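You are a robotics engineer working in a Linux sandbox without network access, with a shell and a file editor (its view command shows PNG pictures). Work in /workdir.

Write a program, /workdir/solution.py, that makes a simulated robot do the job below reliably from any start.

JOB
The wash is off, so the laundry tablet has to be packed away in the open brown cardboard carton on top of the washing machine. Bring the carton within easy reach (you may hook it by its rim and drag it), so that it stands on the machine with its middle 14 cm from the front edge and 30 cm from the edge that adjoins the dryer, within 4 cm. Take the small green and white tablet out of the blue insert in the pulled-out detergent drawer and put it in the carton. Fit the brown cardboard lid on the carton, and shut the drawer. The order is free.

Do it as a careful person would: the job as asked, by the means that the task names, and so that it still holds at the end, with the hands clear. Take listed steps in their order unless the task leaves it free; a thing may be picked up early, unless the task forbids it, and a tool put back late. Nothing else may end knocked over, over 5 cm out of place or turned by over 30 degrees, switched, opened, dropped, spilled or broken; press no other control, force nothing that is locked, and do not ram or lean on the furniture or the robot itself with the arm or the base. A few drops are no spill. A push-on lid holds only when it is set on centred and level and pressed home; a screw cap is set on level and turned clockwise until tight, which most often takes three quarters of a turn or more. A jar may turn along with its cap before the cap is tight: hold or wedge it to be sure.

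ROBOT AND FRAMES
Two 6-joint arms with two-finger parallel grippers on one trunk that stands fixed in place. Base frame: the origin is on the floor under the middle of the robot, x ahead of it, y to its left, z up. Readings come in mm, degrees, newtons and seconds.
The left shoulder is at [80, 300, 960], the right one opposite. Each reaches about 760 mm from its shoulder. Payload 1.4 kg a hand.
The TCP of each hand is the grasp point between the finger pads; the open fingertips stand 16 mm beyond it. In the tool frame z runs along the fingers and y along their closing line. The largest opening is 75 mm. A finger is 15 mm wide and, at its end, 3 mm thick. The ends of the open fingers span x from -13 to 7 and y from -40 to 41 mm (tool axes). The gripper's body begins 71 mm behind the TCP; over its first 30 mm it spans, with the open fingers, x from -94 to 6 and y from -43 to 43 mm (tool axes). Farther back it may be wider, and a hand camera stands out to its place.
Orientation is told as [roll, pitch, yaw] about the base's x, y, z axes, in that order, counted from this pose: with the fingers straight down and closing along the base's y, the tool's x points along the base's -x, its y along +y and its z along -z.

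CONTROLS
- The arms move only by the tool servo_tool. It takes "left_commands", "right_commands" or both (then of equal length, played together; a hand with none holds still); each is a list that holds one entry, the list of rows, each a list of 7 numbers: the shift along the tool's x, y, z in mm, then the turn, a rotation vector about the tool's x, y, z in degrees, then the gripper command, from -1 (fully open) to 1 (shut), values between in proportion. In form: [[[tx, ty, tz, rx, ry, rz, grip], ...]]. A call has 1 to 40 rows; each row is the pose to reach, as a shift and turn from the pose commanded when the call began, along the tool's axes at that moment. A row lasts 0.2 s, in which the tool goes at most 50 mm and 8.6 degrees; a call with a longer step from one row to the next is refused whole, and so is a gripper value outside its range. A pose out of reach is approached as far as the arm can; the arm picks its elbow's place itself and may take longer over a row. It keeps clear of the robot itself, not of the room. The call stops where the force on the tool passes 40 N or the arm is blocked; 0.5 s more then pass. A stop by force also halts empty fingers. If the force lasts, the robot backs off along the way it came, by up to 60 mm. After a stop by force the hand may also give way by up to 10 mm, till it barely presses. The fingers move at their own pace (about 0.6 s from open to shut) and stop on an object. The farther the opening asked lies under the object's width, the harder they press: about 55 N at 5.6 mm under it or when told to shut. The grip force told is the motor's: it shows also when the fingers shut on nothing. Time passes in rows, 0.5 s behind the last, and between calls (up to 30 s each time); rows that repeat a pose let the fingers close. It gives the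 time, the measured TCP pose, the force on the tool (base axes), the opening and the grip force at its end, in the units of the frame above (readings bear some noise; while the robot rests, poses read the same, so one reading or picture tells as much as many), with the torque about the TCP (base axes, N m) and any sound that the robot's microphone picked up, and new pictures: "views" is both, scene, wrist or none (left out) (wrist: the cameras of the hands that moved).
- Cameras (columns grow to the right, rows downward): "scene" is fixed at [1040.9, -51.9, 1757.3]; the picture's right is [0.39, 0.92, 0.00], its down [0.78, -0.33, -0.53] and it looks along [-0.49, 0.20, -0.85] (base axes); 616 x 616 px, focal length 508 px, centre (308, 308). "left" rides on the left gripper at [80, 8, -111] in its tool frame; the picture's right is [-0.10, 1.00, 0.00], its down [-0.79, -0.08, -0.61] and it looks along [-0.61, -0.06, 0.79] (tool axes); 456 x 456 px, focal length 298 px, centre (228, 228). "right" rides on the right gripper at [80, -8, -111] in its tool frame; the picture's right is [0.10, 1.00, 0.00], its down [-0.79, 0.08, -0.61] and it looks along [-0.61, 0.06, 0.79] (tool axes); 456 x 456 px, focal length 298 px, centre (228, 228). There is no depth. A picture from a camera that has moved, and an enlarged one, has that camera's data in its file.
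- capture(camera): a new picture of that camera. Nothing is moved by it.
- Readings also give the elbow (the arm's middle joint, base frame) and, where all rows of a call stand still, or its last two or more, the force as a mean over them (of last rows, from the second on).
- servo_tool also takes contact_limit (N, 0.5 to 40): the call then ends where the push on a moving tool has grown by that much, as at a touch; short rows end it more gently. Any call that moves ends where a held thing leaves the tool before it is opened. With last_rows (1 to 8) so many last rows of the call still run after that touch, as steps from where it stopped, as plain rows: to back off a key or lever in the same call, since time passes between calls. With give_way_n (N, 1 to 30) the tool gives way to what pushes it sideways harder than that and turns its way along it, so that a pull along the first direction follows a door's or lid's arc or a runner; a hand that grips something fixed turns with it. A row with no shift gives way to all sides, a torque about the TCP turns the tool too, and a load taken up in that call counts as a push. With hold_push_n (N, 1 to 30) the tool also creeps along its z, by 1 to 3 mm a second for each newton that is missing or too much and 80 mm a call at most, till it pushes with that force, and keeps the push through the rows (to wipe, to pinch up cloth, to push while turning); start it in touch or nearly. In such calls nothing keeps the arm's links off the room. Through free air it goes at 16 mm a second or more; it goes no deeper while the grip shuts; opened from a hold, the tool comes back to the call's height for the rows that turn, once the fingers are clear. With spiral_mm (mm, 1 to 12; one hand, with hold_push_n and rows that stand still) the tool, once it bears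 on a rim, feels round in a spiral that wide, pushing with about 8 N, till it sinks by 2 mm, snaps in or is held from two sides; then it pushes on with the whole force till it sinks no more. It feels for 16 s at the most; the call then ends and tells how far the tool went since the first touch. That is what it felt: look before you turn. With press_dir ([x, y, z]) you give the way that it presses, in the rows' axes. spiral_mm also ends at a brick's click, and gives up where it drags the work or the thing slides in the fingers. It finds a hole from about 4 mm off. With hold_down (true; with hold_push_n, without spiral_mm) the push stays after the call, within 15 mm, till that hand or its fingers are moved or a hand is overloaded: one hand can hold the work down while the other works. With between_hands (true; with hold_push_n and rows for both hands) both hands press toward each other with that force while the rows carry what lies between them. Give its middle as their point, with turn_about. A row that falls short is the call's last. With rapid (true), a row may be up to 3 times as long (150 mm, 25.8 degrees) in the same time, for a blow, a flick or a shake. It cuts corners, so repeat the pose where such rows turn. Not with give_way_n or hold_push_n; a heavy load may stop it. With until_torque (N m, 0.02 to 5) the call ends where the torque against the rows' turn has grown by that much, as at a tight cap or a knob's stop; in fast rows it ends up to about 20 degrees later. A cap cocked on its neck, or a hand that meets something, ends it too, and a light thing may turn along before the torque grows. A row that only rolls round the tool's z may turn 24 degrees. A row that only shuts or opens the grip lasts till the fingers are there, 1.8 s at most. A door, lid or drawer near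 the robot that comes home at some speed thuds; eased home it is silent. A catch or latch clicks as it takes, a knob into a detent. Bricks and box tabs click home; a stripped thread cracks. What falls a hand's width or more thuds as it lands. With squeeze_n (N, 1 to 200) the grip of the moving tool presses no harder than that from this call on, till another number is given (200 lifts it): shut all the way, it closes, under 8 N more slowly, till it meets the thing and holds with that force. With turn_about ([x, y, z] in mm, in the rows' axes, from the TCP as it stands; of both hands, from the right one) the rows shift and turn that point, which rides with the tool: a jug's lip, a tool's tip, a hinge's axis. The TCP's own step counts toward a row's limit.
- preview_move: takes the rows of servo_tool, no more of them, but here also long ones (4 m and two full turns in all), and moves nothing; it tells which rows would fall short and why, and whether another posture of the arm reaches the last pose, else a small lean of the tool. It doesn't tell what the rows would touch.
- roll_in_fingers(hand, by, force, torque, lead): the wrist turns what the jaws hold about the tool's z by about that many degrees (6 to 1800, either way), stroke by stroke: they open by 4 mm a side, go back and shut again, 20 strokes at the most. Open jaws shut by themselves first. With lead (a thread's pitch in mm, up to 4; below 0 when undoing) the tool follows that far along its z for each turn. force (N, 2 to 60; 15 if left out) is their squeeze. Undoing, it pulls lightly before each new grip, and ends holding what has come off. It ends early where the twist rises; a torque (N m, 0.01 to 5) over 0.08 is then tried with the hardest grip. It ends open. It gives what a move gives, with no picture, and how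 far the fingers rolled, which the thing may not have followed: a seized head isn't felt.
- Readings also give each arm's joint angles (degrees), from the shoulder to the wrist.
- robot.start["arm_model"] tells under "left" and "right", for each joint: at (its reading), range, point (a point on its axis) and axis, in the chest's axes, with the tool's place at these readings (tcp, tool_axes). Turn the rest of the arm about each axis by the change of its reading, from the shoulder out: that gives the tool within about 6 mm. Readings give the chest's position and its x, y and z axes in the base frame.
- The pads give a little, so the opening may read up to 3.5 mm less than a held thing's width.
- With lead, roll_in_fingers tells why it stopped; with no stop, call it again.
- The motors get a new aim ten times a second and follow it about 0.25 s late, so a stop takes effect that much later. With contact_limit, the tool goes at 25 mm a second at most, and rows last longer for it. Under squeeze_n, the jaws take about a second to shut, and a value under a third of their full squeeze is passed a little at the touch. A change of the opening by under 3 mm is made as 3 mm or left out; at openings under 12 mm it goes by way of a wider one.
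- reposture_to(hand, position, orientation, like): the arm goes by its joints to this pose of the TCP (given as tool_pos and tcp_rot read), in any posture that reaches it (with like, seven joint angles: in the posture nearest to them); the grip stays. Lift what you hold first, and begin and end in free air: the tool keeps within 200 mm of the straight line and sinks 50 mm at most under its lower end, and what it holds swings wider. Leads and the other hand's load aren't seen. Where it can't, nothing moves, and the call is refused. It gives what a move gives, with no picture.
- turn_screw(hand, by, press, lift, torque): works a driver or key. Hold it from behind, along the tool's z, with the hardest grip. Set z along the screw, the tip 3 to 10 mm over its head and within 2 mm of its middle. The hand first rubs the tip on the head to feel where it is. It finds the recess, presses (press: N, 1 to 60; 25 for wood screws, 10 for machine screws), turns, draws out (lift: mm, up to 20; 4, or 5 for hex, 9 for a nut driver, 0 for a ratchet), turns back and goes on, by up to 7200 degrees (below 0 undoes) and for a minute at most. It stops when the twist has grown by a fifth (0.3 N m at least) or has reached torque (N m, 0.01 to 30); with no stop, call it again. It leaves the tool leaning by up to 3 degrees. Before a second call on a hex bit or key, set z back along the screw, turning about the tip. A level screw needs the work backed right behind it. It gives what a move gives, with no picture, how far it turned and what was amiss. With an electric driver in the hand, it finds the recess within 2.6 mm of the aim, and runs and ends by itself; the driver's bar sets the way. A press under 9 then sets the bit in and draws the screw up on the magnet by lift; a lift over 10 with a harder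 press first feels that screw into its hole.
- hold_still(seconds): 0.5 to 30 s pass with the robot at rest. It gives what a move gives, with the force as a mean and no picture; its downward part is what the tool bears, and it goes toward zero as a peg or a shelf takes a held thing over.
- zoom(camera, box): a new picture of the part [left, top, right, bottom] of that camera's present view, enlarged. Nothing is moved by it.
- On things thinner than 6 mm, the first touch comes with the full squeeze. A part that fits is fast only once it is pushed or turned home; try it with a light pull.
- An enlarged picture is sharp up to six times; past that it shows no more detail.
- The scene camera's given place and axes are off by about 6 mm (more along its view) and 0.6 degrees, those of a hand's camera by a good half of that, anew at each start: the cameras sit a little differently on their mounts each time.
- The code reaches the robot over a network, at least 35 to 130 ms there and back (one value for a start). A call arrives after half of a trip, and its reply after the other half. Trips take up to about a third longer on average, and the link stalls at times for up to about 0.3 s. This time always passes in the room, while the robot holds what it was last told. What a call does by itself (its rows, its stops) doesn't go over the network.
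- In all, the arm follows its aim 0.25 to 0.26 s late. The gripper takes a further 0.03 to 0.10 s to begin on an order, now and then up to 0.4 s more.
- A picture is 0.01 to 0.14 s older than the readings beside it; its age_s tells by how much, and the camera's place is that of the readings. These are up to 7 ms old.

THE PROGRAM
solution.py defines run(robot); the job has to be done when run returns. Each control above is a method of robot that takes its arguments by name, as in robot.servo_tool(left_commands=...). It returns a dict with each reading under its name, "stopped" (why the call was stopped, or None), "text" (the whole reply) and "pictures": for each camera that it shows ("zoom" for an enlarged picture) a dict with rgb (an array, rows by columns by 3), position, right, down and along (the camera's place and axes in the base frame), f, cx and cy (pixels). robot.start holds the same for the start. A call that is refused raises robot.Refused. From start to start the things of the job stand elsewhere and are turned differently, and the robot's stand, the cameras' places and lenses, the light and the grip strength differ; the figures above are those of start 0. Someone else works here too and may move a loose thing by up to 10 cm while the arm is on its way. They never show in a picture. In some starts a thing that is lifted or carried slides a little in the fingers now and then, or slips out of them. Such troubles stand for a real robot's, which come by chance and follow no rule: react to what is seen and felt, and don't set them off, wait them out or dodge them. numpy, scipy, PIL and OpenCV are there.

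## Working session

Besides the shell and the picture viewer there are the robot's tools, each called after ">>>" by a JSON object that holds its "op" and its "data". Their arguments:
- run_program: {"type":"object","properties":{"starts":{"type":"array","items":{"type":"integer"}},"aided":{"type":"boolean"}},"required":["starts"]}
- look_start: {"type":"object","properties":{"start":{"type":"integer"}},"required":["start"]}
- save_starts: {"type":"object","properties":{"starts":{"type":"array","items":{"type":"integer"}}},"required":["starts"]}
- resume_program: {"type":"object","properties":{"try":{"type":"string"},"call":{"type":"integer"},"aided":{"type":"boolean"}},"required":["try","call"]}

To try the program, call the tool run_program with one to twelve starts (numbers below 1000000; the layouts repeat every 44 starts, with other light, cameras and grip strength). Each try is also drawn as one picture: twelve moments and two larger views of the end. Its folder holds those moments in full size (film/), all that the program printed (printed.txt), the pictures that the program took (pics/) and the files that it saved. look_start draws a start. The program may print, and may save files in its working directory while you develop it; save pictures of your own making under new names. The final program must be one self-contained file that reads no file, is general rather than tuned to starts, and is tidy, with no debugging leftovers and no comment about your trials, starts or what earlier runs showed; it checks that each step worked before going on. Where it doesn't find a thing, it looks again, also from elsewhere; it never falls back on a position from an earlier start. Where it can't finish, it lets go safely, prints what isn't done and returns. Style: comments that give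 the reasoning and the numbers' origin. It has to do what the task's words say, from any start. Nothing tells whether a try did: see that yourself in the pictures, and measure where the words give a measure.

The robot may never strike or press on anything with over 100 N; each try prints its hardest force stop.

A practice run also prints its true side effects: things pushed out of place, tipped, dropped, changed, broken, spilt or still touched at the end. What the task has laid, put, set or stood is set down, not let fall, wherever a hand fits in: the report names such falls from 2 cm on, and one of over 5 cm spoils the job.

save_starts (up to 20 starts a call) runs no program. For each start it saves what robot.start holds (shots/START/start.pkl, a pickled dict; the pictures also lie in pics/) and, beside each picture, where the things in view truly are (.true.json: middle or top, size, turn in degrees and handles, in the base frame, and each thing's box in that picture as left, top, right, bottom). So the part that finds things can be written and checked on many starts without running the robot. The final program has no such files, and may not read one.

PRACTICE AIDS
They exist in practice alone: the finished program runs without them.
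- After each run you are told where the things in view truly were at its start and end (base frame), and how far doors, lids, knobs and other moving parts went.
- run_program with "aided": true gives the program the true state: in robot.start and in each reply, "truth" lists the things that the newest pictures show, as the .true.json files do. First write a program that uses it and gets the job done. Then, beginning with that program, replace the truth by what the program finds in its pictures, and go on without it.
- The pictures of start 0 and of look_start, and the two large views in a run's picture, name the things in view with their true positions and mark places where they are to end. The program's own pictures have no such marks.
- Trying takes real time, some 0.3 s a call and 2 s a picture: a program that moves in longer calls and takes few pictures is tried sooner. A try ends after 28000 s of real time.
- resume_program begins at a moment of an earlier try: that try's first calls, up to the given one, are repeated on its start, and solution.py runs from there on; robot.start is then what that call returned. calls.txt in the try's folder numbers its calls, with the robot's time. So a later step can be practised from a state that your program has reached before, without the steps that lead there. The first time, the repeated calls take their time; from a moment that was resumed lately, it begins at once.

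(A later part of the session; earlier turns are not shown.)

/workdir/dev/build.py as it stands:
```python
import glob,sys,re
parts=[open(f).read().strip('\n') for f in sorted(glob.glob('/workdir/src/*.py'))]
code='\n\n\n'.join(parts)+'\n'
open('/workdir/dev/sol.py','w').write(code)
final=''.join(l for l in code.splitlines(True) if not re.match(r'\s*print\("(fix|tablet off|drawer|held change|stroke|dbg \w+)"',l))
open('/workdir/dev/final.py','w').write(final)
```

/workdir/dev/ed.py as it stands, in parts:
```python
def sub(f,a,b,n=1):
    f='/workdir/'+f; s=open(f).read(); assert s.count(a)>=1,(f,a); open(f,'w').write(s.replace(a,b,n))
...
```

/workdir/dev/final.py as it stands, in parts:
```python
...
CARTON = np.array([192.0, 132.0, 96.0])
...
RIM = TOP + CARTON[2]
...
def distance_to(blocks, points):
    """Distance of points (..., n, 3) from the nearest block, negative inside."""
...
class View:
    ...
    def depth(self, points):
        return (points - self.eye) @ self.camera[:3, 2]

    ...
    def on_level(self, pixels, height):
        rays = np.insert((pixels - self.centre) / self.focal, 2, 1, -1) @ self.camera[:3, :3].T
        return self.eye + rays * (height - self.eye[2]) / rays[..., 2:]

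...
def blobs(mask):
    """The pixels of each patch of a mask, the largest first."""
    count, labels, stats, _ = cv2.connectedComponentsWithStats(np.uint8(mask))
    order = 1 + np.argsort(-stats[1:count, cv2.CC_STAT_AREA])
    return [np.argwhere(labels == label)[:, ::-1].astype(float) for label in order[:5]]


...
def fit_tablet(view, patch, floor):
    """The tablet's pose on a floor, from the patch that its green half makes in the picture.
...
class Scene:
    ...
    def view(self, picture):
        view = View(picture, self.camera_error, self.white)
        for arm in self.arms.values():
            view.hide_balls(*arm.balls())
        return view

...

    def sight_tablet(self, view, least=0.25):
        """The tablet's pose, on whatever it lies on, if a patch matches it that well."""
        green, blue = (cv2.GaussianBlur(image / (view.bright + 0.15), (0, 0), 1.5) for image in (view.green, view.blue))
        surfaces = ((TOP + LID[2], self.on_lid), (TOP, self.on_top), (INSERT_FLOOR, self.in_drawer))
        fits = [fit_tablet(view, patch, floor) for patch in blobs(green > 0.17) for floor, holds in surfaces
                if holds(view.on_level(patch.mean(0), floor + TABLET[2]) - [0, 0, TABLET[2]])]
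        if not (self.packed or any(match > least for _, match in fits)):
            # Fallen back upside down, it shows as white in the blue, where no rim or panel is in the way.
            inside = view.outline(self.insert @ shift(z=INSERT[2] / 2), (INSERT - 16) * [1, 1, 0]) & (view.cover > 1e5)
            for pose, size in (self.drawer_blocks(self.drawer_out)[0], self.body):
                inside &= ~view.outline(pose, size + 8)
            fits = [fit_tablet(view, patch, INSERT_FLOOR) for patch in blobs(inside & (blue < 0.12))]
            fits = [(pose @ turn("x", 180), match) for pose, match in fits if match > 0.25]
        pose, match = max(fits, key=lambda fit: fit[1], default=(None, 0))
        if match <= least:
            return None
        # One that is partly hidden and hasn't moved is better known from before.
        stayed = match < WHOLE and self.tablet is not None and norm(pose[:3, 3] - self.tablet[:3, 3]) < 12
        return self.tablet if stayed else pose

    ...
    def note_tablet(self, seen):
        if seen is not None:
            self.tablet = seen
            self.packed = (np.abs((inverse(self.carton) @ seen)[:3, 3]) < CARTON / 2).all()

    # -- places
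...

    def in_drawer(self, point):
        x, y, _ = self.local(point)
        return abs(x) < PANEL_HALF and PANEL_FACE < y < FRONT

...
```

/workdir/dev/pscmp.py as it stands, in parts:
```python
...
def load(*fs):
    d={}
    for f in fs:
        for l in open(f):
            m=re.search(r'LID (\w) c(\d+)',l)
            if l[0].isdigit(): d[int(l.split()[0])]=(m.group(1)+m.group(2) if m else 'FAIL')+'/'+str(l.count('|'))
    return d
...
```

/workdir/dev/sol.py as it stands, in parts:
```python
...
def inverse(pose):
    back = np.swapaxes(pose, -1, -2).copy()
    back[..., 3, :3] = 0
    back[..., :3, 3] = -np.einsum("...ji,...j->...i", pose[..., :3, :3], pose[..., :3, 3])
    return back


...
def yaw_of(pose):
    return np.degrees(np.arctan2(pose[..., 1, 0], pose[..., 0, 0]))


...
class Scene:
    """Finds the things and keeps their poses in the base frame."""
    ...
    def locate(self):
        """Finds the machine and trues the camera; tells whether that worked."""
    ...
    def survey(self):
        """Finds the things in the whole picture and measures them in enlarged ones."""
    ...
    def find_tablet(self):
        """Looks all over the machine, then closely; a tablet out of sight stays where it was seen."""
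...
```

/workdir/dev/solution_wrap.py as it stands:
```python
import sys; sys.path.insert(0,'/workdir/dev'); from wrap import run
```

```bash
cd /workdir/dev; python3 - <<'EOF'
import cv2,numpy as np
d='/workdir/runs/053_start408/pics/'
cv2.imwrite('m.png',np.hstack([cv2.resize(cv2.imread(d+n+'.png'),(440,440)) for n in ('114_scene','115_zoom','117_zoom')]))
EOF
grep -n "def fit_tablet" -A32 ../src/30_vision.py; grep -n "class View" -A75 ../src/30_vision.py
```

```text
261:def fit_tablet(view, patch, floor):
262-    """The tablet's pose on a floor, from the patch that its green half makes in the picture.
263-
264-    One that has fallen may lie on any of its long faces.  Also gives the match between the patch
265-    and the green that this pose would show, which is about 0.8 for a tablet in full sight.
266-    """
267-    spot = view.on_level(patch.mean(0), floor + TABLET[2])
268-    if not 50 < view.depth(spot) < 2000:    # that floor lies behind the camera, or near its horizon
269-        return moved(spot), 0.0
270-    cells = np.stack(combinations(*(np.arange(1 - side / 2, side / 2, 2) for side in TABLET)), -1)      # 2 mm cubes
271-    faces = np.sign(cells) * (np.abs(cells) > TABLET / 2 - 2)
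272-    cells, faces = (part[(cells[:, 2] > 0) & faces.any(1)] for part in (cells, faces))
273-    roll, yaw = combinations((0, 90, 180, 270), np.arange(0, 180, 2))
274-    axes, heights = turn("z", yaw) @ turn("x", roll), floor + np.where(roll % 180, TABLET[1], TABLET[2]) / 2
275-    sight, cell = (view.eye - spot) @ axes[:, :3, :3] / view.depth(spot), 2 * view.focal / view.depth(spot)
276-    areas = np.maximum(faces * sight[:, None], 0).sum(-1) * cell ** 2
277-    middles = np.einsum("pn,pni->pi", areas, placed(axes, cells)) / areas.sum(-1)[:, None]
278-    poses = moved(view.on_level(patch.mean(0), (heights + middles[:, 2])[:, None]) - middles) @ axes
279-    mask = np.zeros(view.cover.shape, np.float32)
280-    mask[tuple(patch.astype(int).T[::-1])] = 1
281-    mask = cv2.GaussianBlur(mask, (0, 0), 1.5 * cell)       # else all that fits inside would do alike
282-    common = (areas * np.nan_to_num(sample(mask, view.pixels(placed(poses, cells))))).sum(-1)
283-    match = common / (areas.sum(-1) + len(patch) - common)
284-    best = np.argmax(match + 0.1 * (roll == 0))
285-    return poses[best], match[best]
286-
287-
288-def machine_edges(eye):
289-    """Edge pieces of the machine and the open drawer, and their looks, for an eye in its frame.
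290-
291-    Seen from above, each edge has its bright or blue side to the right.
292-    """
293-    h = INSERT_HALF
12:class View:
13-    """A picture with its camera, and its colours as measures that vanish on white and grey."""
14-
15-    def __init__(self, picture, camera_error=np.zeros(6), white=None):
16-        told = np.eye(4)
17-        told[:3] = np.transpose([picture[key] for key in ("right", "down", "along", "position")])
18-        self.camera = nudged(told, camera_error)
19-        self.focal, self.centre = picture["f"], np.array([picture["cx"], picture["cy"]]) - 0.5
20-        rgb = picture["rgb"].astype(np.float32)
21-        if white is None:                   # the brightest quarter is mostly the white machines
22-            total = rgb.sum(2)
23-            white = np.median(rgb[total >= np.percentile(total, 75)], 0)
24-        self.white = white
25-        red, green, blue = np.moveaxis(rgb / np.float32(white), -1, 0)
26-        self.bright = (red + green + blue) / 3
27-        self.tan = (green - blue) - 0.4 * (red - green)     # the red term drops the wooden floor
28-        self.blue = blue - red
29-        self.green = np.minimum(green - red, 2.5 * (green - blue) + 0.6 * (green - red))
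30-        self.lime = (green - blue) - 2.5 * (red - green)
31-        self.cover = np.full(red.shape, 1e6, np.float32)    # depth of whatever hides the things
32-
33-    def cardboard(self, strict):
34-        """From +1 where a pixel is tan to -1 where it isn't; 0 where the arms hide it.
35-
36-        Cardboard has 0.1 to 0.2 of tan for its brightness, the floor and wall under 0.06.
37-        Brightly lit sides are washed out, but stay warmer than the machine's top; with strict
38-        under 1 paler ones count too.
39-        """
40-        tan, blue, bright = (cv2.GaussianBlur(image, (0, 0), 1.0) for image in (self.tan, self.blue, self.bright))
41-        vote = np.maximum((tan / (bright + 0.15) - 0.075) / 0.03,
42-                          np.minimum((-blue / strict - 0.085) / 0.03, (bright - 0.82) / 0.05))
43-        return np.clip(vote, -1, 1) * (self.cover > 1e5)
44-
45-    @property
46-    def eye(self):
47-        return self.camera[:3, 3]
48-
49-    def depth(self, points):
50-        return (points - self.eye) @ self.camera[:3, 2]
51-
52-    def pixels(self, points, camera=None):
53-        camera = self.camera if camera is None else camera
54-        seen = (points - camera[:3, 3]) @ camera[:3, :3]
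55-        return self.centre + self.focal * seen[..., :2] / np.maximum(seen[..., 2:], 1)
56-
57-    def on_level(self, pixels, height):
58-        rays = np.insert((pixels - self.centre) / self.focal, 2, 1, -1) @ self.camera[:3, :3].T
59-        return self.eye + rays * (height - self.eye[2]) / rays[..., 2:]
60-
61-    def hide_balls(self, centres, radii):
62-        depths, pixels = self.depth(centres), self.pixels(centres)
63-        for i in np.argsort(-depths):
64-            if depths[i] > 50:              # 6 mm more for the error of the arm's readings
65-                disc = np.zeros(self.cover.shape, np.uint8)
66-                cv2.circle(disc, pixels[i].astype(int), int((radii[i] + 6) * self.focal / depths[i]), 1, -1)
67-                self.cover[(disc > 0) & (self.cover > depths[i])] = depths[i]
68-
69-    def silhouette(self, points):
70-        """A mask of the pixels that a convex body with these corners covers."""
71-        hull = cv2.convexHull(np.round(self.pixels(points)).astype(np.int32))
72-        return cv2.fillConvexPoly(np.zeros(self.cover.shape, np.uint8), hull, 1) > 0
73-
74-    def outline(self, pose, size):
75-        return self.silhouette(placed(pose, corners(size)))
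76-
77-    def shows(self, points):
78-        return sample(self.cover, self.pixels(points), cv2.INTER_NEAREST) > self.depth(points)
79-
80-
81-def sample(image, pixels, how=cv2.INTER_LINEAR):
82-    """The image at (..., 2) pixels; NaN outside."""
83-    spots = np.float32(pixels).reshape(-1, 2)
84-    rows = np.resize(spots, (len(spots) // 512 + 1, 512, 2))
85-    values = cv2.remap(image, rows, None, how, borderMode=cv2.BORDER_CONSTANT, borderValue=np.nan)
86-    return values.ravel()[:len(spots)].reshape(pixels.shape[:-1])
87-
```

View /workdir/dev/m.png

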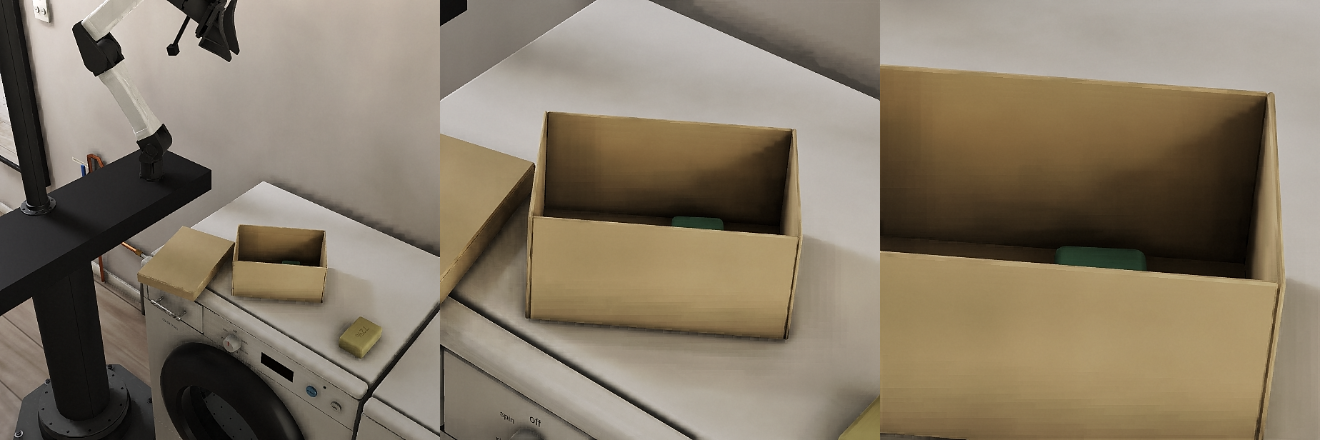

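```bash
cd /workdir/dev; cat > t2.py <<'EOF'
import json,cv2,numpy as np
from sol import *
d='/workdir/runs/053_start408/pics/'
def pic(n):
    j=json.load(open(d+n+'.json')); j['rgb']=cv2.imread(d+n+'.png')[...,::-1]; return j
print({k:v for k,v in pic('117_zoom').items() if k!='rgb'})
class L:
    q=['009_scene','114_scene','115_zoom','116_zoom','117_zoom']
    def call(s,name,**a):
        p=pic(s.q.pop(0)); return {'pictures':{'scene':p,'zoom':p}}
s=Scene(L(),{}); print(s.locate()); s.survey(); s.packed=True; s.drawer_out=0
print(s.carton[:3,3].round(), yaw_of(s.carton))
s.find_tablet(); print(s.packed, s.tablet.round(2), (inverse(s.carton)@s.tablet)[:3,3].round(1))
EOF
OMP_NUM_THREADS=1 python3 t2.py
```

```text
{'position': [1137.2, -684.5, 1716.7], 'right': [0.7551, 0.6556, 0.0], 'down': [0.3752, -0.4321, -0.8201], 'along': [-0.5376, 0.6192, -0.5723], 'f': 4308.0, 'cx': -198.5, 'cy': 56.0, 'age_s': 0.036}
True
[578. 182. 898.] 34.318883188067964
False [[ 8.5000e-01  5.3000e-01  0.0000e+00  5.6382e+02]
 [ 5.3000e-01 -8.5000e-01 -0.0000e+00  2.5569e+02]
 [ 0.0000e+00  0.0000e+00 -1.0000e+00  8.5900e+02]
 [ 0.0000e+00  0.0000e+00  0.0000e+00  1.0000e+00]] [ 29.5  69.2 -39. ]
```

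```bash
cd /workdir/dev; cat > e1.py <<'EOF'
from ed import *
sub(S,'''    def sight_tablet(self, view, least=0.25):''','''    def place_tablet(self, view, patch, floor):
        """What shows through the carton's mouth lies in that, wherever a fit to so little of it puts it."""
        pose, match = fit_tablet(view, patch, floor)
        mouth = view.on_level(patch.mean(0), RIM - 1)
        return self.carton if view.depth(mouth) > 0 and self.in_carton(mouth) else pose, match

    def sight_tablet(self, view, least=0.25):''')
sub(S,"fits = [fit_tablet(view, patch, floor) for patch in blobs(green","fits = [self.place_tablet(view, patch, floor) for patch in blobs(green")
sub(S,'''            self.tablet = seen
            self.packed = (np.abs((inverse(self.carton) @ seen)[:3, 3]) < CARTON / 2).all()
''','''            self.tablet, self.packed = seen, self.in_carton(seen[:3, 3])
''')
sub(S,'''    def in_drawer(self, point):''','''    def in_carton(self, point):
        return distance_to([(self.carton, CARTON)], point[None])[0] < 0

    def in_drawer(self, point):''')
EOF
python3 e1.py; python3 build.py; awk 'length>120' final.py; python3 unused.py; OMP_NUM_THREADS=1 python3 t2.py; grep -n "def blobs" -A10 ../src/30_vision.py; sed -n 204,224p ../src/60_plan.py; for r in 412 418; do grep -n -i "stop" ../runs/053_start$r/calls.txt | cut -c1-250; done; sed -n 40,44p ../runs/053_start412/calls.txt | cut -c1-200
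```

```text
{'position': [1137.2, -684.5, 1716.7], 'right': [0.7551, 0.6556, 0.0], 'down': [0.3752, -0.4321, -0.8201], 'along': [-0.5376, 0.6192, -0.5723], 'f': 4308.0, 'cx': -198.5, 'cy': 56.0, 'age_s': 0.036}
True
[578. 182. 898.] 34.318883188067964
True [[ 8.3000e-01 -5.6000e-01  0.0000e+00  5.7846e+02]
 [ 5.6000e-01  8.3000e-01  0.0000e+00  1.8187e+02]
 [ 0.0000e+00  0.0000e+00  1.0000e+00  8.9800e+02]
 [ 0.0000e+00  0.0000e+00  0.0000e+00  1.0000e+00]] [0. 0. 0.]
89:def blobs(mask):
90-    """The pixels of each patch of a mask, the largest first."""
91-    count, labels, stats, _ = cv2.connectedComponentsWithStats(np.uint8(mask))
92-    order = 1 + np.argsort(-stats[1:count, cv2.CC_STAT_AREA])
93-    return [np.argwhere(labels == label)[:, ::-1].astype(float) for label in order[:5]]
94-
95-
96-def pieces(start, end, length=30.0):
97-    """An edge cut into short pieces (n, 2, 3), leaving out its very ends."""
98-    start, end = np.array(start, float), np.array(end, float)
99-    count = max(1, round(norm(end - start) / length))
        return min(options, key=lambda option: option[0].cost)

    def put_tablet(self, arm, carton, gap, margin=0.0):
        """From above the rim down to the carton's floor.  Far out the hand has to come in flatter."""
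        walls = hollow(carton, CARTON, CARD)[:4]
        x, y, aside, dip, roll = combinations(np.linspace(-60, 60, 7), np.linspace(-26, 26, 5), np.linspace(-30, 30, 5),
                                              (46, 52, 58, 65, 74, 84), np.linspace(-90, 90, 9))
        spots = placed(carton, np.stack([x, y, 0 * x + CARD + 18 - CARTON[2] / 2], -1))
        frames = moved(spots) @ turn("z", bearing(arm.hand, spots) + aside)
        ends = frames @ pointing(0, dip, roll) @ shift(z=7 - TIP)
        cost = arm.rate(ends[:, None], [], gap, 0, margin) + np.hypot(x, y) / 30 + np.abs(roll) / 45
        able = np.isfinite(cost)
        cost[able] += tight(hand_room(ends[able], walls, gap) - 8 - margin, 15)
        i, back, flatter = combinations(cheapest_few(cost, 40), (0, 25, 50), (0, 12, 24, 36))
        up = np.linspace(1, 0, 5)[:, None]
        paths = np.swapaxes(frames[i] @ shift(-back * up, 0, 114 * up) @ pointing(0, dip[i] - flatter * up, roll[i])
                            @ shift(z=7 - TIP), 0, 1)
        cost = (cost[i] / 2 + flatter / 14 + tight(hand_room(paths, walls, gap).min(-1) - 8 - margin, 15)
                + arm.rate(paths, self.scene.blocks(arm, carton=False), gap, 10, margin, FINGER_ENDS))
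        return cheapest(arm, paths, cost)

40 53.5 s servo_tool
41 55.3 s servo_tool
42 56.3 s servo_tool
43 57.1 s servo_tool
44 58.4 s servo_tool
```

```bash
cd /workdir; cp dev/solution_wrap.py solution.py
```

```text
(no output)
```

>>> {"op": "run_program", "data": {"starts": [408,412,418], "aided": true}}

```text
start 408: the program ran to its end; ended at 237 s after 164 calls; force stops 0; side effects: none; picture: runs/054_start408/film.png
truly, at the start (base frame, mm): keepsake box middle [640.0, 379.0, 898.0], turned -146.0 degrees; washing machine top top [590.0, 260.0, 850.0], turned -90.0 degrees; laundry tablet middle [404.0, -58.0, 754.0], turned -90.0 degrees; keepsake box lid middle [384.0, 288.0, 862.0], turned 104.0 degrees; washing machine detergent drawer middle [404.0, -83.0, 763.0], slid to 170.0 (shut 0.0, open 170.0); washing machine programme dial middle [582.0, 19.0, 779.0], turned to 0.0 degrees (shut 0.0, open 300.0); detergent insert middle [404.0, -58.0, 766.0], turned 0.0 degrees; laundry soap bar middle [810.0, 134.0, 864.0], turned -90.0 degrees; washing machine start key middle [777.0, 27.0, 775.0], slid to -0.0 (shut 0.0, open 2.0); washing machine power key middle [832.0, 27.0, 775.0], slid to -0.0 (shut 0.0, open 2.0); washing machine door middle [588.0, 11.0, 510.0], turned to 0.0 degrees (shut 0.0, open 125.0)
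truly, at the end (base frame, mm): keepsake box middle [578.0, 203.0, 898.0], turned -147.0 degrees; keepsake box lid middle [579.0, 204.0, 936.0], turned 33.0 degrees; washing machine detergent drawer middle [404.0, 87.0, 763.0], slid to -0.0 (shut 0.0, open 170.0)
truly, parts that move: washing machine detergent drawer slides from 0 (shut) to 170 (open) mm: 170 at the start, -0 to 170 on the way, -0 at the end; washing machine programme dial turns from 0 (shut) to 300 (open) degrees: 0 at the start, 0 to 0 on the way, 0 at the end; washing machine start key slides from 0 (shut) to 2 (open) mm: -0 at the start, -0 to -0 on the way, -0 at the end; washing machine power key slides from 0 (shut) to 2 (open) mm: -0 at the start, -0 to -0 on the way, -0 at the end; washing machine door turns from 0 (shut) to 125 (open) degrees: 0 at the start, 0 to 0 on the way, 0 at the end
pack12 shut39 slide64 drag81 put100 nudge135 press150 end164 <Done.>

start 412: the program ran to its end; ended at 266 s after 194 calls; force stops 0; side effects: none; picture: runs/054_start412/film.png
truly, at the start (base frame, mm): keepsake box middle [783.0, 331.0, 898.0], turned -178.0 degrees; washing machine top top [640.0, 210.0, 850.0], turned -90.0 degrees; laundry tablet middle [454.0, -108.0, 754.0], turned -90.0 degrees; keepsake box lid middle [467.0, 133.0, 862.0], turned -136.0 degrees; washing machine detergent drawer middle [454.0, -133.0, 763.0], slid to 170.0 (shut 0.0, open 170.0); detergent insert middle [454.0, -108.0, 766.0], turned 0.0 degrees; washing machine programme dial middle [632.0, -31.0, 779.0], turned to 0.0 degrees (shut 0.0, open 300.0)
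truly, at the end (base frame, mm): keepsake box middle [627.0, 139.0, 898.0], turned -180.0 degrees; washing machine top top [640.0, 210.0, 850.0], turned -90.0 degrees; keepsake box lid middle [627.0, 140.0, 936.0], turned -180.0 degrees; washing machine detergent drawer middle [454.0, 37.0, 763.0], slid to 0.0 (shut 0.0, open 170.0)
truly, parts that move: washing machine detergent drawer slides from 0 (shut) to 170 (open) mm: 170 at the start, 0 to 170 on the way, 0 at the end; washing machine programme dial turns from 0 (shut) to 300 (open) degrees: 0 at the start, 0 to 0 on the way, 0 at the end; washing machine start key slides from 0 (shut) to 2 (open) mm: -0 at the start, -0 to -0 on the way, -0 at the end; washing machine power key slides from 0 (shut) to 2 (open) mm: -0 at the start, -0 to -0 on the way, -0 at the end; washing machine door turns from 0 (shut) to 125 (open) degrees: 0 at the start, 0 to 0 on the way, 0 at the end
drag12 pack33 shut68 slide91 drag110 put132 nudge163 press180 end194 <Done.>

start 418: the program ran to its end; ended at 266 s after 187 calls; force stops 0; side effects: none; picture: runs/054_start418/film.png
truly, at the start (base frame, mm): keepsake box middle [627.0, 595.0, 898.0], turned 35.0 degrees; washing machine top top [590.0, 460.0, 850.0], turned -90.0 degrees; laundry tablet middle [404.0, 142.0, 754.0], turned -90.0 degrees; keepsake box lid middle [381.0, 530.0, 862.0], turned -86.0 degrees; washing machine detergent drawer middle [404.0, 117.0, 763.0], slid to 170.0 (shut 0.0, open 170.0)
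truly, at the end (base frame, mm): keepsake box middle [582.0, 383.0, 898.0], turned 81.0 degrees; keepsake box lid middle [583.0, 384.0, 936.0], turned -99.0 degrees; washing machine detergent drawer middle [404.0, 287.0, 763.0], slid to 0.0 (shut 0.0, open 170.0); folded t-shirt middle [375.0, -802.0, 1221.0], turned -179.0 degrees; folded t-shirt middle [384.0, -806.0, 1165.0], turned 179.0 degrees; folded t-shirt middle [381.0, -808.0, 1193.0], turned 179.0 degrees; folded t-shirt middle [374.0, -804.0, 1109.0], turned 179.0 degrees; folded t-shirt middle [382.0, -814.0, 1137.0], turned -180.0 degrees; folded t-shirt middle [383.0, -805.0, 1081.0], turned 180.0 degrees
truly, parts that move: washing machine detergent drawer slides from 0 (shut) to 170 (open) mm: 170 at the start, -0 to 170 on the way, 0 at the end; washing machine door turns from 0 (shut) to 125 (open) degrees: 0 at the start, 0 to 0 on the way, 0 at the end; washing machine programme dial turns from 0 (shut) to 300 (open) degrees: 0 at the start, 0 to 0 on the way, 0 at the end; washing machine start key slides from 0 (shut) to 2 (open) mm: -0 at the start, -0 to -0 on the way, -0 at the end
drag12 pack31 shut59 drag80 slide103 put121 nudge158 press174 end187 <Done.>
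```

```bash
cd /workdir; cp dev/final.py solution.py; cp dev/final.py dev/final_055.py; grep -n "print(" solution.py
```

```text
2342:                print("Setback:", setback)
2356:        print("Not done: " + "; ".join(missing) if missing else "Done.")
```

>>> {"op": "run_program", "data": {"starts": [420,421,422,423,424,425,426,427,428,429,430]}}

```text
start 420: the program ran to its end; ended at 304 s after 230 calls; force stops 0; side effects: none; picture: runs/055_start420/film.png
truly, at the start (base frame, mm): keepsake box middle [717.0, 380.0, 898.0], turned 148.0 degrees; washing machine top top [640.0, 310.0, 850.0], turned -90.0 degrees; laundry tablet middle [454.0, -8.0, 754.0], turned -90.0 degrees; keepsake box lid middle [410.0, 389.0, 862.0], turned -90.0 degrees; washing machine detergent drawer middle [454.0, -33.0, 763.0], slid to 170.0 (shut 0.0, open 170.0); detergent insert middle [454.0, -8.0, 766.0], turned 0.0 degrees; washing machine programme dial middle [632.0, 69.0, 779.0], turned to 0.0 degrees (shut 0.0, open 300.0)
truly, at the end (base frame, mm): keepsake box middle [643.0, 234.0, 898.0], turned 88.0 degrees; keepsake box lid middle [644.0, 236.0, 936.0], turned -92.0 degrees; washing machine detergent drawer middle [454.0, 137.0, 763.0], slid to -0.0 (shut 0.0, open 170.0)
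truly, parts that move: washing machine detergent drawer slides from 0 (shut) to 170 (open) mm: 170 at the start, -0 to 170 on the way, -0 at the end; washing machine programme dial turns from 0 (shut) to 300 (open) degrees: 0 at the start, 0 to 0 on the way, 0 at the end; washing machine start key slides from 0 (shut) to 2 (open) mm: -0 at the start, -0 to -0 on the way, -0 at the end; washing machine power key slides from 0 (shut) to 2 (open) mm: -0 at the start, -0 to -0 on the way, -0 at the end; washing machine door turns from 0 (shut) to 125 (open) degrees: 0 at the start, 0 to 0 on the way, 0 at the end
Done.

start 421: the program ran to its end; ended at 267 s after 198 calls; force stops 0; side effects: none; picture: runs/055_start421/film.png
truly, at the start (base frame, mm): keepsake box middle [690.0, 427.0, 898.0], turned 37.0 degrees; washing machine top top [640.0, 310.0, 850.0], turned -90.0 degrees; laundry tablet middle [454.0, -8.0, 754.0], turned -90.0 degrees; keepsake box lid middle [440.0, 264.0, 862.0], turned -166.0 degrees; washing machine detergent drawer middle [454.0, -33.0, 763.0], slid to 170.0 (shut 0.0, open 170.0); detergent insert middle [454.0, -8.0, 766.0], turned 0.0 degrees; washing machine programme dial middle [632.0, 69.0, 779.0], turned to 0.0 degrees (shut 0.0, open 300.0)
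truly, at the end (base frame, mm): keepsake box middle [640.0, 248.0, 898.0], turned 6.0 degrees; keepsake box lid middle [641.0, 249.0, 936.0], turned -174.0 degrees; washing machine detergent drawer middle [454.0, 136.0, 763.0], slid to 0.5 (shut 0.0, open 170.0)
truly, parts that move: washing machine detergent drawer slides from 0 (shut) to 170 (open) mm: 170 at the start, -0 to 170 on the way, 0.5 at the end; washing machine programme dial turns from 0 (shut) to 300 (open) degrees: 0 at the start, 0 to 0 on the way, 0 at the end; washing machine door turns from 0 (shut) to 125 (open) degrees: 0 at the start, 0 to 0 on the way, 0 at the end; washing machine start key slides from 0 (shut) to 2 (open) mm: -0 at the start, -0 to -0 on the way, -0 at the end; washing machine power key slides from 0 (shut) to 2 (open) mm: -0 at the start, -0 to -0 on the way, -0 at the end
Done.

start 422: the program ran to its end; ended at 275 s after 193 calls; force stops 0; side effects: none; picture: runs/055_start422/film.png
truly, at the start (base frame, mm): keepsake box middle [755.0, 302.0, 898.0], turned 177.0 degrees; washing machine top top [740.0, 210.0, 850.0], turned -90.0 degrees; laundry tablet middle [554.0, -108.0, 754.0], turned -90.0 degrees; keepsake box lid middle [531.0, 361.0, 862.0], turned 71.0 degrees; washing machine detergent drawer middle [554.0, -133.0, 763.0], slid to 170.0 (shut 0.0, open 170.0); detergent insert middle [554.0, -108.0, 766.0], turned 0.0 degrees; washing machine programme dial middle [732.0, -31.0, 779.0], turned to 0.0 degrees (shut 0.0, open 300.0)
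truly, at the end (base frame, mm): keepsake box middle [732.0, 119.0, 898.0], turned -167.0 degrees; washing machine top top [740.0, 210.0, 850.0], turned -90.0 degrees; keepsake box lid middle [733.0, 118.0, 936.0], turned 13.0 degrees; washing machine detergent drawer middle [554.0, 37.0, 763.0], slid to -0.0 (shut 0.0, open 170.0)
truly, parts that move: washing machine detergent drawer slides from 0 (shut) to 170 (open) mm: 170 at the start, -0 to 170 on the way, -0 at the end; washing machine programme dial turns from 0 (shut) to 300 (open) degrees: 0 at the start, 0 to 0 on the way, 0 at the end; washing machine start key slides from 0 (shut) to 2 (open) mm: -0 at the start, -0 to -0 on the way, -0 at the end; washing machine power key slides from 0 (shut) to 2 (open) mm: -0 at the start, -0 to -0 on the way, -0 at the end; washing machine drum turns from 0 (shut) to 360 (open) degrees: 0 at the start, 0 to 0 on the way, 0 at the end; washing machine door turns from 0 (shut) to 125 (open) degrees: 0 at the start, 0 to 0 on the way, 0 at the end
Done.

start 423: the program ran to its end; ended at 324 s after 226 calls; force stops 0; side effects: none; picture: runs/055_start423/film.png
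truly, at the start (base frame, mm): keepsake box middle [317.0, 736.0, 898.0], turned 117.0 degrees; washing machine top top [375.0, 672.0, 850.0], turned -45.0 degrees; laundry tablet middle [468.0, 315.0, 754.0], turned -45.0 degrees; keepsake box lid middle [214.0, 539.0, 862.0], turned -54.0 degrees; washing machine detergent drawer middle [486.0, 297.0, 763.0], slid to 170.0 (shut 0.0, open 170.0)
truly, at the end (base frame, mm): keepsake box middle [433.0, 613.0, 898.0], turned 160.0 degrees; keepsake box lid middle [431.0, 612.0, 936.0], turned -20.0 degrees; washing machine detergent drawer middle [366.0, 418.0, 763.0], slid to -0.0 (shut 0.0, open 170.0)
truly, parts that move: washing machine detergent drawer slides from 0 (shut) to 170 (open) mm: 170 at the start, -0 to 170 on the way, -0 at the end; washing machine programme dial turns from 0 (shut) to 300 (open) degrees: 0 at the start, 0 to 0 on the way, 0 at the end; washing machine door turns from 0 (shut) to 125 (open) degrees: 0 at the start, 0 to 0 on the way, 0 at the end; washing machine start key slides from 0 (shut) to 2 (open) mm: -0 at the start, -0 to -0 on the way, -0 at the end; washing machine power key slides from 0 (shut) to 2 (open) mm: -0 at the start, -0 to -0 on the way, -0 at the end; tumble dryer programme dial turns from 0 (shut) to 210 (open) degrees: 0 at the start, 0 to 0 on the way, 0 at the end
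Setback: the lid has been moved
Setback: the finger has slipped on the lid
Done.

start 424: the program ran to its end; ended at 311 s after 227 calls; force stops 0; side effects: none; picture: runs/055_start424/film.png
truly, at the start (base frame, mm): keepsake box middle [734.0, 385.0, 898.0], turned -18.0 degrees; washing machine top top [590.0, 260.0, 850.0], turned -90.0 degrees; laundry tablet middle [404.0, -58.0, 754.0], turned -90.0 degrees; keepsake box lid middle [417.0, 351.0, 862.0], turned -63.0 degrees; washing machine detergent drawer middle [404.0, -83.0, 763.0], slid to 170.0 (shut 0.0, open 170.0); detergent insert middle [404.0, -58.0, 766.0], turned 0.0 degrees; washing machine programme dial middle [582.0, 19.0, 779.0], turned to 0.0 degrees (shut 0.0, open 300.0)
truly, at the end (base frame, mm): keepsake box middle [584.0, 205.0, 898.0], turned -64.0 degrees; keepsake box lid middle [584.0, 206.0, 936.0], turned -64.0 degrees; washing machine detergent drawer middle [404.0, 87.0, 763.0], slid to -0.0 (shut 0.0, open 170.0)
truly, parts that move: washing machine detergent drawer slides from 0 (shut) to 170 (open) mm: 170 at the start, -0 to 170 on the way, -0 at the end; washing machine programme dial turns from 0 (shut) to 300 (open) degrees: 0 at the start, 0 to 0 on the way, 0 at the end; washing machine start key slides from 0 (shut) to 2 (open) mm: -0 at the start, -0 to -0 on the way, -0 at the end; washing machine power key slides from 0 (shut) to 2 (open) mm: -0 at the start, -0 to -0 on the way, -0 at the end; washing machine door turns from 0 (shut) to 125 (open) degrees: 0 at the start, 0 to 0 on the way, 0 at the end
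Done.

start 425: the program ran to its end; ended at 276 s after 202 calls; force stops 0; side effects: none; picture: runs/055_start425/film.png
truly, at the start (base frame, mm): keepsake box middle [316.0, 824.0, 898.0], turned -67.0 degrees; washing machine top top [375.0, 672.0, 850.0], turned -45.0 degrees; laundry tablet middle [468.0, 315.0, 754.0], turned -45.0 degrees; keepsake box lid middle [183.0, 644.0, 862.0], turned 148.0 degrees; washing machine detergent drawer middle [486.0, 297.0, 763.0], slid to 170.0 (shut 0.0, open 170.0); detergent insert middle [468.0, 315.0, 766.0], turned 45.0 degrees; washing machine programme dial middle [540.0, 496.0, 779.0], turned to 0.0 degrees (shut 0.0, open 300.0); washing machine door middle [549.0, 494.0, 510.0], turned to 0.0 degrees (shut 0.0, open 125.0)
truly, at the end (base frame, mm): keepsake box middle [412.0, 595.0, 910.0], turned 7.0 degrees; laundry tablet middle [391.0, 601.0, 871.0], turned -11.0 degrees; keepsake box lid middle [373.0, 401.0, 862.0], turned 149.0 degrees; washing machine detergent drawer middle [366.0, 418.0, 763.0], slid to -0.0 (shut 0.0, open 170.0); washing machine programme dial middle [540.0, 496.0, 779.0], turned to 0.0 degrees (shut 0.0, open 300.0)
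truly, parts that move: washing machine detergent drawer slides from 0 (shut) to 170 (open) mm: 170 at the start, -0 to 170 on the way, -0 at the end; washing machine programme dial turns from 0 (shut) to 300 (open) degrees: 0 at the start, 0 to 0 on the way, 0 at the end; washing machine door turns from 0 (shut) to 125 (open) degrees: 0 at the start, 0 to 0 on the way, 0 at the end; washing machine start key slides from 0 (shut) to 2 (open) mm: -0 at the start, -0 to -0 on the way, -0 at the end; washing machine power key slides from 0 (shut) to 2 (open) mm: -0 at the start, -0 to -0 on the way, -0 at the end; tumble dryer programme dial turns from 0 (shut) to 210 (open) degrees: 0 at the start, 0 to 0 on the way, 0 at the end
Setback: the carton and the lid aren't both to be seen
Setback: the carton and the lid aren't both to be seen
Setback: the carton and the lid aren't both to be seen
Setback: the carton and the lid aren't both to be seen
Setback: the carton and the lid aren't both to be seen
Setback: the carton and the lid aren't both to be seen
Setback: the carton and the lid aren't both to be seen
Setback: the carton and the lid aren't both to be seen
Setback: the carton and the lid aren't both to be seen
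Setback: the carton and the lid aren't both to be seen
Setback: the carton and the lid aren't both to be seen
Setback: the carton and the lid aren't both to be seen
Setback: the carton and the lid aren't both to be seen
Setback: the carton and the lid aren't both to be seen
Not done: the lid isn't home

start 426: the program ran to its end; ended at 344 s after 250 calls; force stops 0; side effects: none; picture: runs/055_start426/film.png
truly, at the start (base frame, mm): keepsake box middle [748.0, 348.0, 898.0], turned -136.0 degrees; washing machine top top [590.0, 260.0, 850.0], turned -90.0 degrees; laundry tablet middle [404.0, -58.0, 754.0], turned -90.0 degrees; keepsake box lid middle [405.0, 319.0, 862.0], turned 146.0 degrees; washing machine detergent drawer middle [404.0, -83.0, 763.0], slid to 170.0 (shut 0.0, open 170.0); detergent insert middle [404.0, -58.0, 766.0], turned 0.0 degrees; washing machine programme dial middle [582.0, 19.0, 779.0], turned to 0.0 degrees (shut 0.0, open 300.0)
truly, at the end (base frame, mm): keepsake box middle [592.0, 183.0, 898.0], turned 150.0 degrees; washing machine top top [590.0, 260.0, 850.0], turned -90.0 degrees; keepsake box lid middle [593.0, 184.0, 936.0], turned 150.0 degrees; washing machine detergent drawer middle [404.0, 87.0, 763.0], slid to -0.0 (shut 0.0, open 170.0)
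truly, parts that move: washing machine detergent drawer slides from 0 (shut) to 170 (open) mm: 170 at the start, -0 to 170 on the way, -0 at the end; washing machine programme dial turns from 0 (shut) to 300 (open) degrees: 0 at the start, 0 to 0 on the way, 0 at the end; washing machine start key slides from 0 (shut) to 2 (open) mm: -0 at the start, -0 to -0 on the way, -0 at the end; washing machine power key slides from 0 (shut) to 2 (open) mm: -0 at the start, -0 to -0 on the way, -0 at the end; washing machine door turns from 0 (shut) to 125 (open) degrees: 0 at the start, 0 to 0 on the way, 0 at the end
Setback: the finger has slipped on the lid
Done.

start 427: the program ran to its end; ended at 341 s after 270 calls; force stops 1, the hardest at 40 N; side effects: none; picture: runs/055_start427/film.png
truly, at the start (base frame, mm): keepsake box middle [671.0, 347.0, 898.0], turned -3.0 degrees; washing machine top top [640.0, 310.0, 850.0], turned -90.0 degrees; laundry tablet middle [454.0, -8.0, 754.0], turned -90.0 degrees; keepsake box lid middle [435.0, 365.0, 862.0], turned -162.0 degrees; washing machine detergent drawer middle [454.0, -33.0, 763.0], slid to 170.0 (shut 0.0, open 170.0); detergent insert middle [454.0, -8.0, 766.0], turned 0.0 degrees; washing machine programme dial middle [632.0, 69.0, 779.0], turned to 0.0 degrees (shut 0.0, open 300.0)
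truly, at the end (base frame, mm): keepsake box middle [639.0, 253.0, 898.0], turned -8.0 degrees; keepsake box lid middle [640.0, 255.0, 936.0], turned 172.0 degrees; washing machine detergent drawer middle [454.0, 137.0, 763.0], slid to -0.0 (shut 0.0, open 170.0)
truly, parts that move: washing machine detergent drawer slides from 0 (shut) to 170 (open) mm: 170 at the start, -0 to 170 on the way, -0 at the end; washing machine programme dial turns from 0 (shut) to 300 (open) degrees: 0 at the start, 0 to 0 on the way, 0 at the end; washing machine door turns from 0 (shut) to 125 (open) degrees: 0 at the start, 0 to 0 on the way, 0 at the end; washing machine start key slides from 0 (shut) to 2 (open) mm: -0 at the start, -0 to -0 on the way, -0 at the end; washing machine power key slides from 0 (shut) to 2 (open) mm: -0 at the start, -0 to -0 on the way, -0 at the end
Done.

start 428: the program ran to its end; ended at 251 s after 189 calls; force stops 0; side effects: none; picture: runs/055_start428/film.png
truly, at the start (base frame, mm): keepsake box middle [681.0, 357.0, 898.0], turned 37.0 degrees; washing machine top top [640.0, 210.0, 850.0], turned -90.0 degrees; laundry tablet middle [454.0, -108.0, 754.0], turned -90.0 degrees; keepsake box lid middle [445.0, 108.0, 862.0], turned 46.0 degrees; washing machine detergent drawer middle [454.0, -133.0, 763.0], slid to 170.0 (shut 0.0, open 170.0); detergent insert middle [454.0, -108.0, 766.0], turned 0.0 degrees; washing machine programme dial middle [632.0, -31.0, 779.0], turned to 0.0 degrees (shut 0.0, open 300.0)
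truly, at the end (base frame, mm): keepsake box middle [636.0, 122.0, 898.0], turned 38.0 degrees; washing machine top top [640.0, 210.0, 850.0], turned -90.0 degrees; keepsake box lid middle [638.0, 122.0, 936.0], turned 38.0 degrees; washing machine detergent drawer middle [454.0, 37.0, 763.0], slid to -0.0 (shut 0.0, open 170.0)
truly, parts that move: washing machine detergent drawer slides from 0 (shut) to 170 (open) mm: 170 at the start, -0 to 170 on the way, -0 at the end; washing machine programme dial turns from 0 (shut) to 300 (open) degrees: 0 at the start, 0 to 0 on the way, 0 at the end; washing machine door turns from 0 (shut) to 125 (open) degrees: 0 at the start, 0 to 0 on the way, 0 at the end; washing machine power key slides from 0 (shut) to 2 (open) mm: -0 at the start, -0 to -0 on the way, -0 at the end; washing machine start key slides from 0 (shut) to 2 (open) mm: -0 at the start, -0 to -0 on the way, -0 at the end
Setback: the carton has been moved
Done.

start 429: the program ran to its end; ended at 315 s after 226 calls; force stops 0; side effects: none; picture: runs/055_start429/film.png
truly, at the start (base frame, mm): keepsake box middle [676.0, 278.0, 898.0], turned 102.0 degrees; washing machine top top [590.0, 260.0, 850.0], turned -90.0 degrees; laundry tablet middle [404.0, -58.0, 754.0], turned -90.0 degrees; keepsake box lid middle [479.0, 400.0, 862.0], turned -101.0 degrees; washing machine detergent drawer middle [404.0, -83.0, 763.0], slid to 170.0 (shut 0.0, open 170.0); detergent insert middle [404.0, -58.0, 766.0], turned 0.0 degrees; washing machine programme dial middle [582.0, 19.0, 779.0], turned to 0.0 degrees (shut 0.0, open 300.0)
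truly, at the end (base frame, mm): keepsake box middle [590.0, 183.0, 898.0], turned 84.0 degrees; keepsake box lid middle [591.0, 185.0, 936.0], turned -96.0 degrees; washing machine detergent drawer middle [404.0, 87.0, 763.0], slid to -0.0 (shut 0.0, open 170.0)
truly, parts that move: washing machine detergent drawer slides from 0 (shut) to 170 (open) mm: 170 at the start, -0 to 170 on the way, -0 at the end; washing machine programme dial turns from 0 (shut) to 300 (open) degrees: 0 at the start, 0 to 0 on the way, 0 at the end; washing machine start key slides from 0 (shut) to 2 (open) mm: -0 at the start, -0 to -0 on the way, -0 at the end; washing machine power key slides from 0 (shut) to 2 (open) mm: -0 at the start, -0 to -0 on the way, -0 at the end; washing machine door turns from 0 (shut) to 125 (open) degrees: 0 at the start, 0 to 0 on the way, 0 at the end
Done.

start 430: the program ran to its end; ended at 287 s after 218 calls; force stops 0; side effects: none; picture: runs/055_start430/film.png
truly, at the start (base frame, mm): keepsake box middle [661.0, 484.0, 898.0], turned 152.0 degrees; washing machine top top [590.0, 360.0, 850.0], turned -90.0 degrees; laundry tablet middle [404.0, 42.0, 754.0], turned -90.0 degrees; keepsake box lid middle [376.0, 467.0, 862.0], turned 175.0 degrees; washing machine detergent drawer middle [404.0, 17.0, 763.0], slid to 170.0 (shut 0.0, open 170.0); washing machine programme dial middle [582.0, 119.0, 779.0], turned to 0.0 degrees (shut 0.0, open 300.0); detergent insert middle [404.0, 42.0, 766.0], turned 0.0 degrees; laundry soap bar middle [751.0, 260.0, 864.0], turned -90.0 degrees; washing machine start key middle [777.0, 127.0, 775.0], slid to -0.0 (shut 0.0, open 2.0)
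truly, at the end (base frame, mm): keepsake box middle [600.0, 270.0, 898.0], turned 124.0 degrees; keepsake box lid middle [601.0, 270.0, 936.0], turned 124.0 degrees; washing machine detergent drawer middle [404.0, 187.0, 763.0], slid to -0.0 (shut 0.0, open 170.0)
truly, parts that move: washing machine detergent drawer slides from 0 (shut) to 170 (open) mm: 170 at the start, -0 to 170 on the way, -0 at the end; washing machine programme dial turns from 0 (shut) to 300 (open) degrees: 0 at the start, 0 to 0 on the way, 0 at the end; washing machine start key slides from 0 (shut) to 2 (open) mm: -0 at the start, -0 to -0 on the way, -0 at the end; washing machine power key slides from 0 (shut) to 2 (open) mm: -0 at the start, -0 to -0 on the way, -0 at the end; washing machine door turns from 0 (shut) to 125 (open) degrees: 0 at the start, 0 to 0 on the way, 0 at the end
Done.
```

```bash
cd /workdir; ls runs/055_start425/pics | grep png | head -60 | tr '\n' ' '; sed -n 128,170p src/60_plan.py
```

```text
000_left.png 000_right.png 000_scene.png 001_left.png 003_right.png 005_scene.png 009_scene.png 010_scene.png 011_zoom.png 012_zoom.png 013_zoom.png 019_left.png 033_zoom.png 036_left.png 046_scene.png 047_zoom.png 048_zoom.png 054_right.png 099_scene.png 100_zoom.png 101_zoom.png 105_zoom.png 109_left.png 115_zoom.png 117_zoom.png 121_scene.png 122_zoom.png 123_zoom.png 126_zoom.png 129_left.png 138_zoom.png 142_scene.png 143_zoom.png 144_zoom.png 145_zoom.png 148_scene.png 149_zoom.png 150_zoom.png 151_zoom.png 154_scene.png 155_zoom.png 156_zoom.png 157_zoom.png 160_scene.png 161_zoom.png 164_scene.png 165_zoom.png 166_zoom.png 167_zoom.png 170_scene.png 171_zoom.png 172_zoom.png 173_zoom.png 176_scene.png 177_zoom.png 178_zoom.png 179_zoom.png 183_scene.png 184_zoom.png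 185_zoom.png 
    def slide(self, way):
        """A shut fingertip on the lid, which is to go a way: its poses from pressing to lifting."""
        scene = self.scene
        x, y = combinations(np.linspace(-1, 1, 5) * (LID[0] / 2 - 22), np.linspace(-1, 1, 5) * (LID[1] / 2 - 20))
        borne = np.array([scene.footing(way[[0, len(way) // 2, -1]], LID, load).min() for load in zip(x, y)])
        spots, cost = np.stack([x, y, 0 * x + LID[2] / 2], -1), np.hypot(x, y) / 12 + tight(borne - 15, 25)
        if scene.covered and len(way) > 1:
            # Friction alone hardly moves the shut carton, so the tip had best hang over its trailing edge.
            back = (inverse(way[-1]) @ way[0])[:3, 3] * [1, 1, 0]
            rays = placed(turn("z", np.arange(-30, 31, 10)), [back / norm(back)])[:, 0]
            reach = np.abs(rays / (LID / 2 + 13))
            square = np.abs(back / norm(back))[np.argmax(reach, -1)]
            spots = np.vstack([spots, rays / reach.max(-1)[:, None] + [0, 0, LID[2] / 2 - 5]])
            cost = np.append(cost + 100, np.abs(np.arange(-30, 31, 10)) / 4 + tight(square - 0.6, 0.4))
        spot, aside, dip, roll = combinations(cheapest_few(cost), (-25, 0, 25), (78, 65, 52, 40, 31, 24), (0, 90, -90))
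        spots = np.swapaxes(placed(way, spots[spot]), 0, 1)
        cost = cost[spot] + ((78 - dip) / 14) ** 2 + np.abs(aside) / 25 + np.abs(roll) / 45
        if len(way) > 1 and not scene.covered:
            # A fingertip grips well when it stands steep or lies on its side, less in between, not on its back.
            cost += np.where((roll == 0) & (dip < 60), np.inf, 8 * (dip == 40))
        plans = []
        for arm in self.arms:
            heading = bearing(arm.hand, spots[:, len(way) // 2]) + aside
            touch = tip_at(spots, pointing(heading, dip, roll)[:, None])
            paths = np.concatenate([shift(z=40) @ touch[:, :1], touch, shift(z=30) @ touch[:, -1:]], 1)
            bent = tip_at(spots[:, 0], pointing(heading, dip - 6, roll))        # the wrist gives as it presses
            above = hand_room(bent, [(way[0], LID)], 0, FINGER_ENDS)
            blocks = scene.blocks(arm, lid=False, carton=not scene.covered)
            plans.append(cheapest(arm, paths, cost + tight(above - 3, 10)
                                  + arm.rate(paths, blocks, 0, 12, skip=FINGER_ENDS)))
        return best_of(plans)

    def drag(self, way):
        """A pinch of the carton's wall that takes it a way: its poses from above it to above it."""
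        grasps, cost = self.wall_grasps
        held = way @ grasps[:, None]
        paths = np.concatenate([backed(held[:, :1], 40, 35), held, backed(held[:, -1:], 40, 35)], 1)
        return best_of(cheapest(arm, paths, cost + arm.rate(paths, self.scene.blocks(arm, carton=False), WALL_GAP, 12))
                       for arm in self.arms)

    # -- the tablet
```

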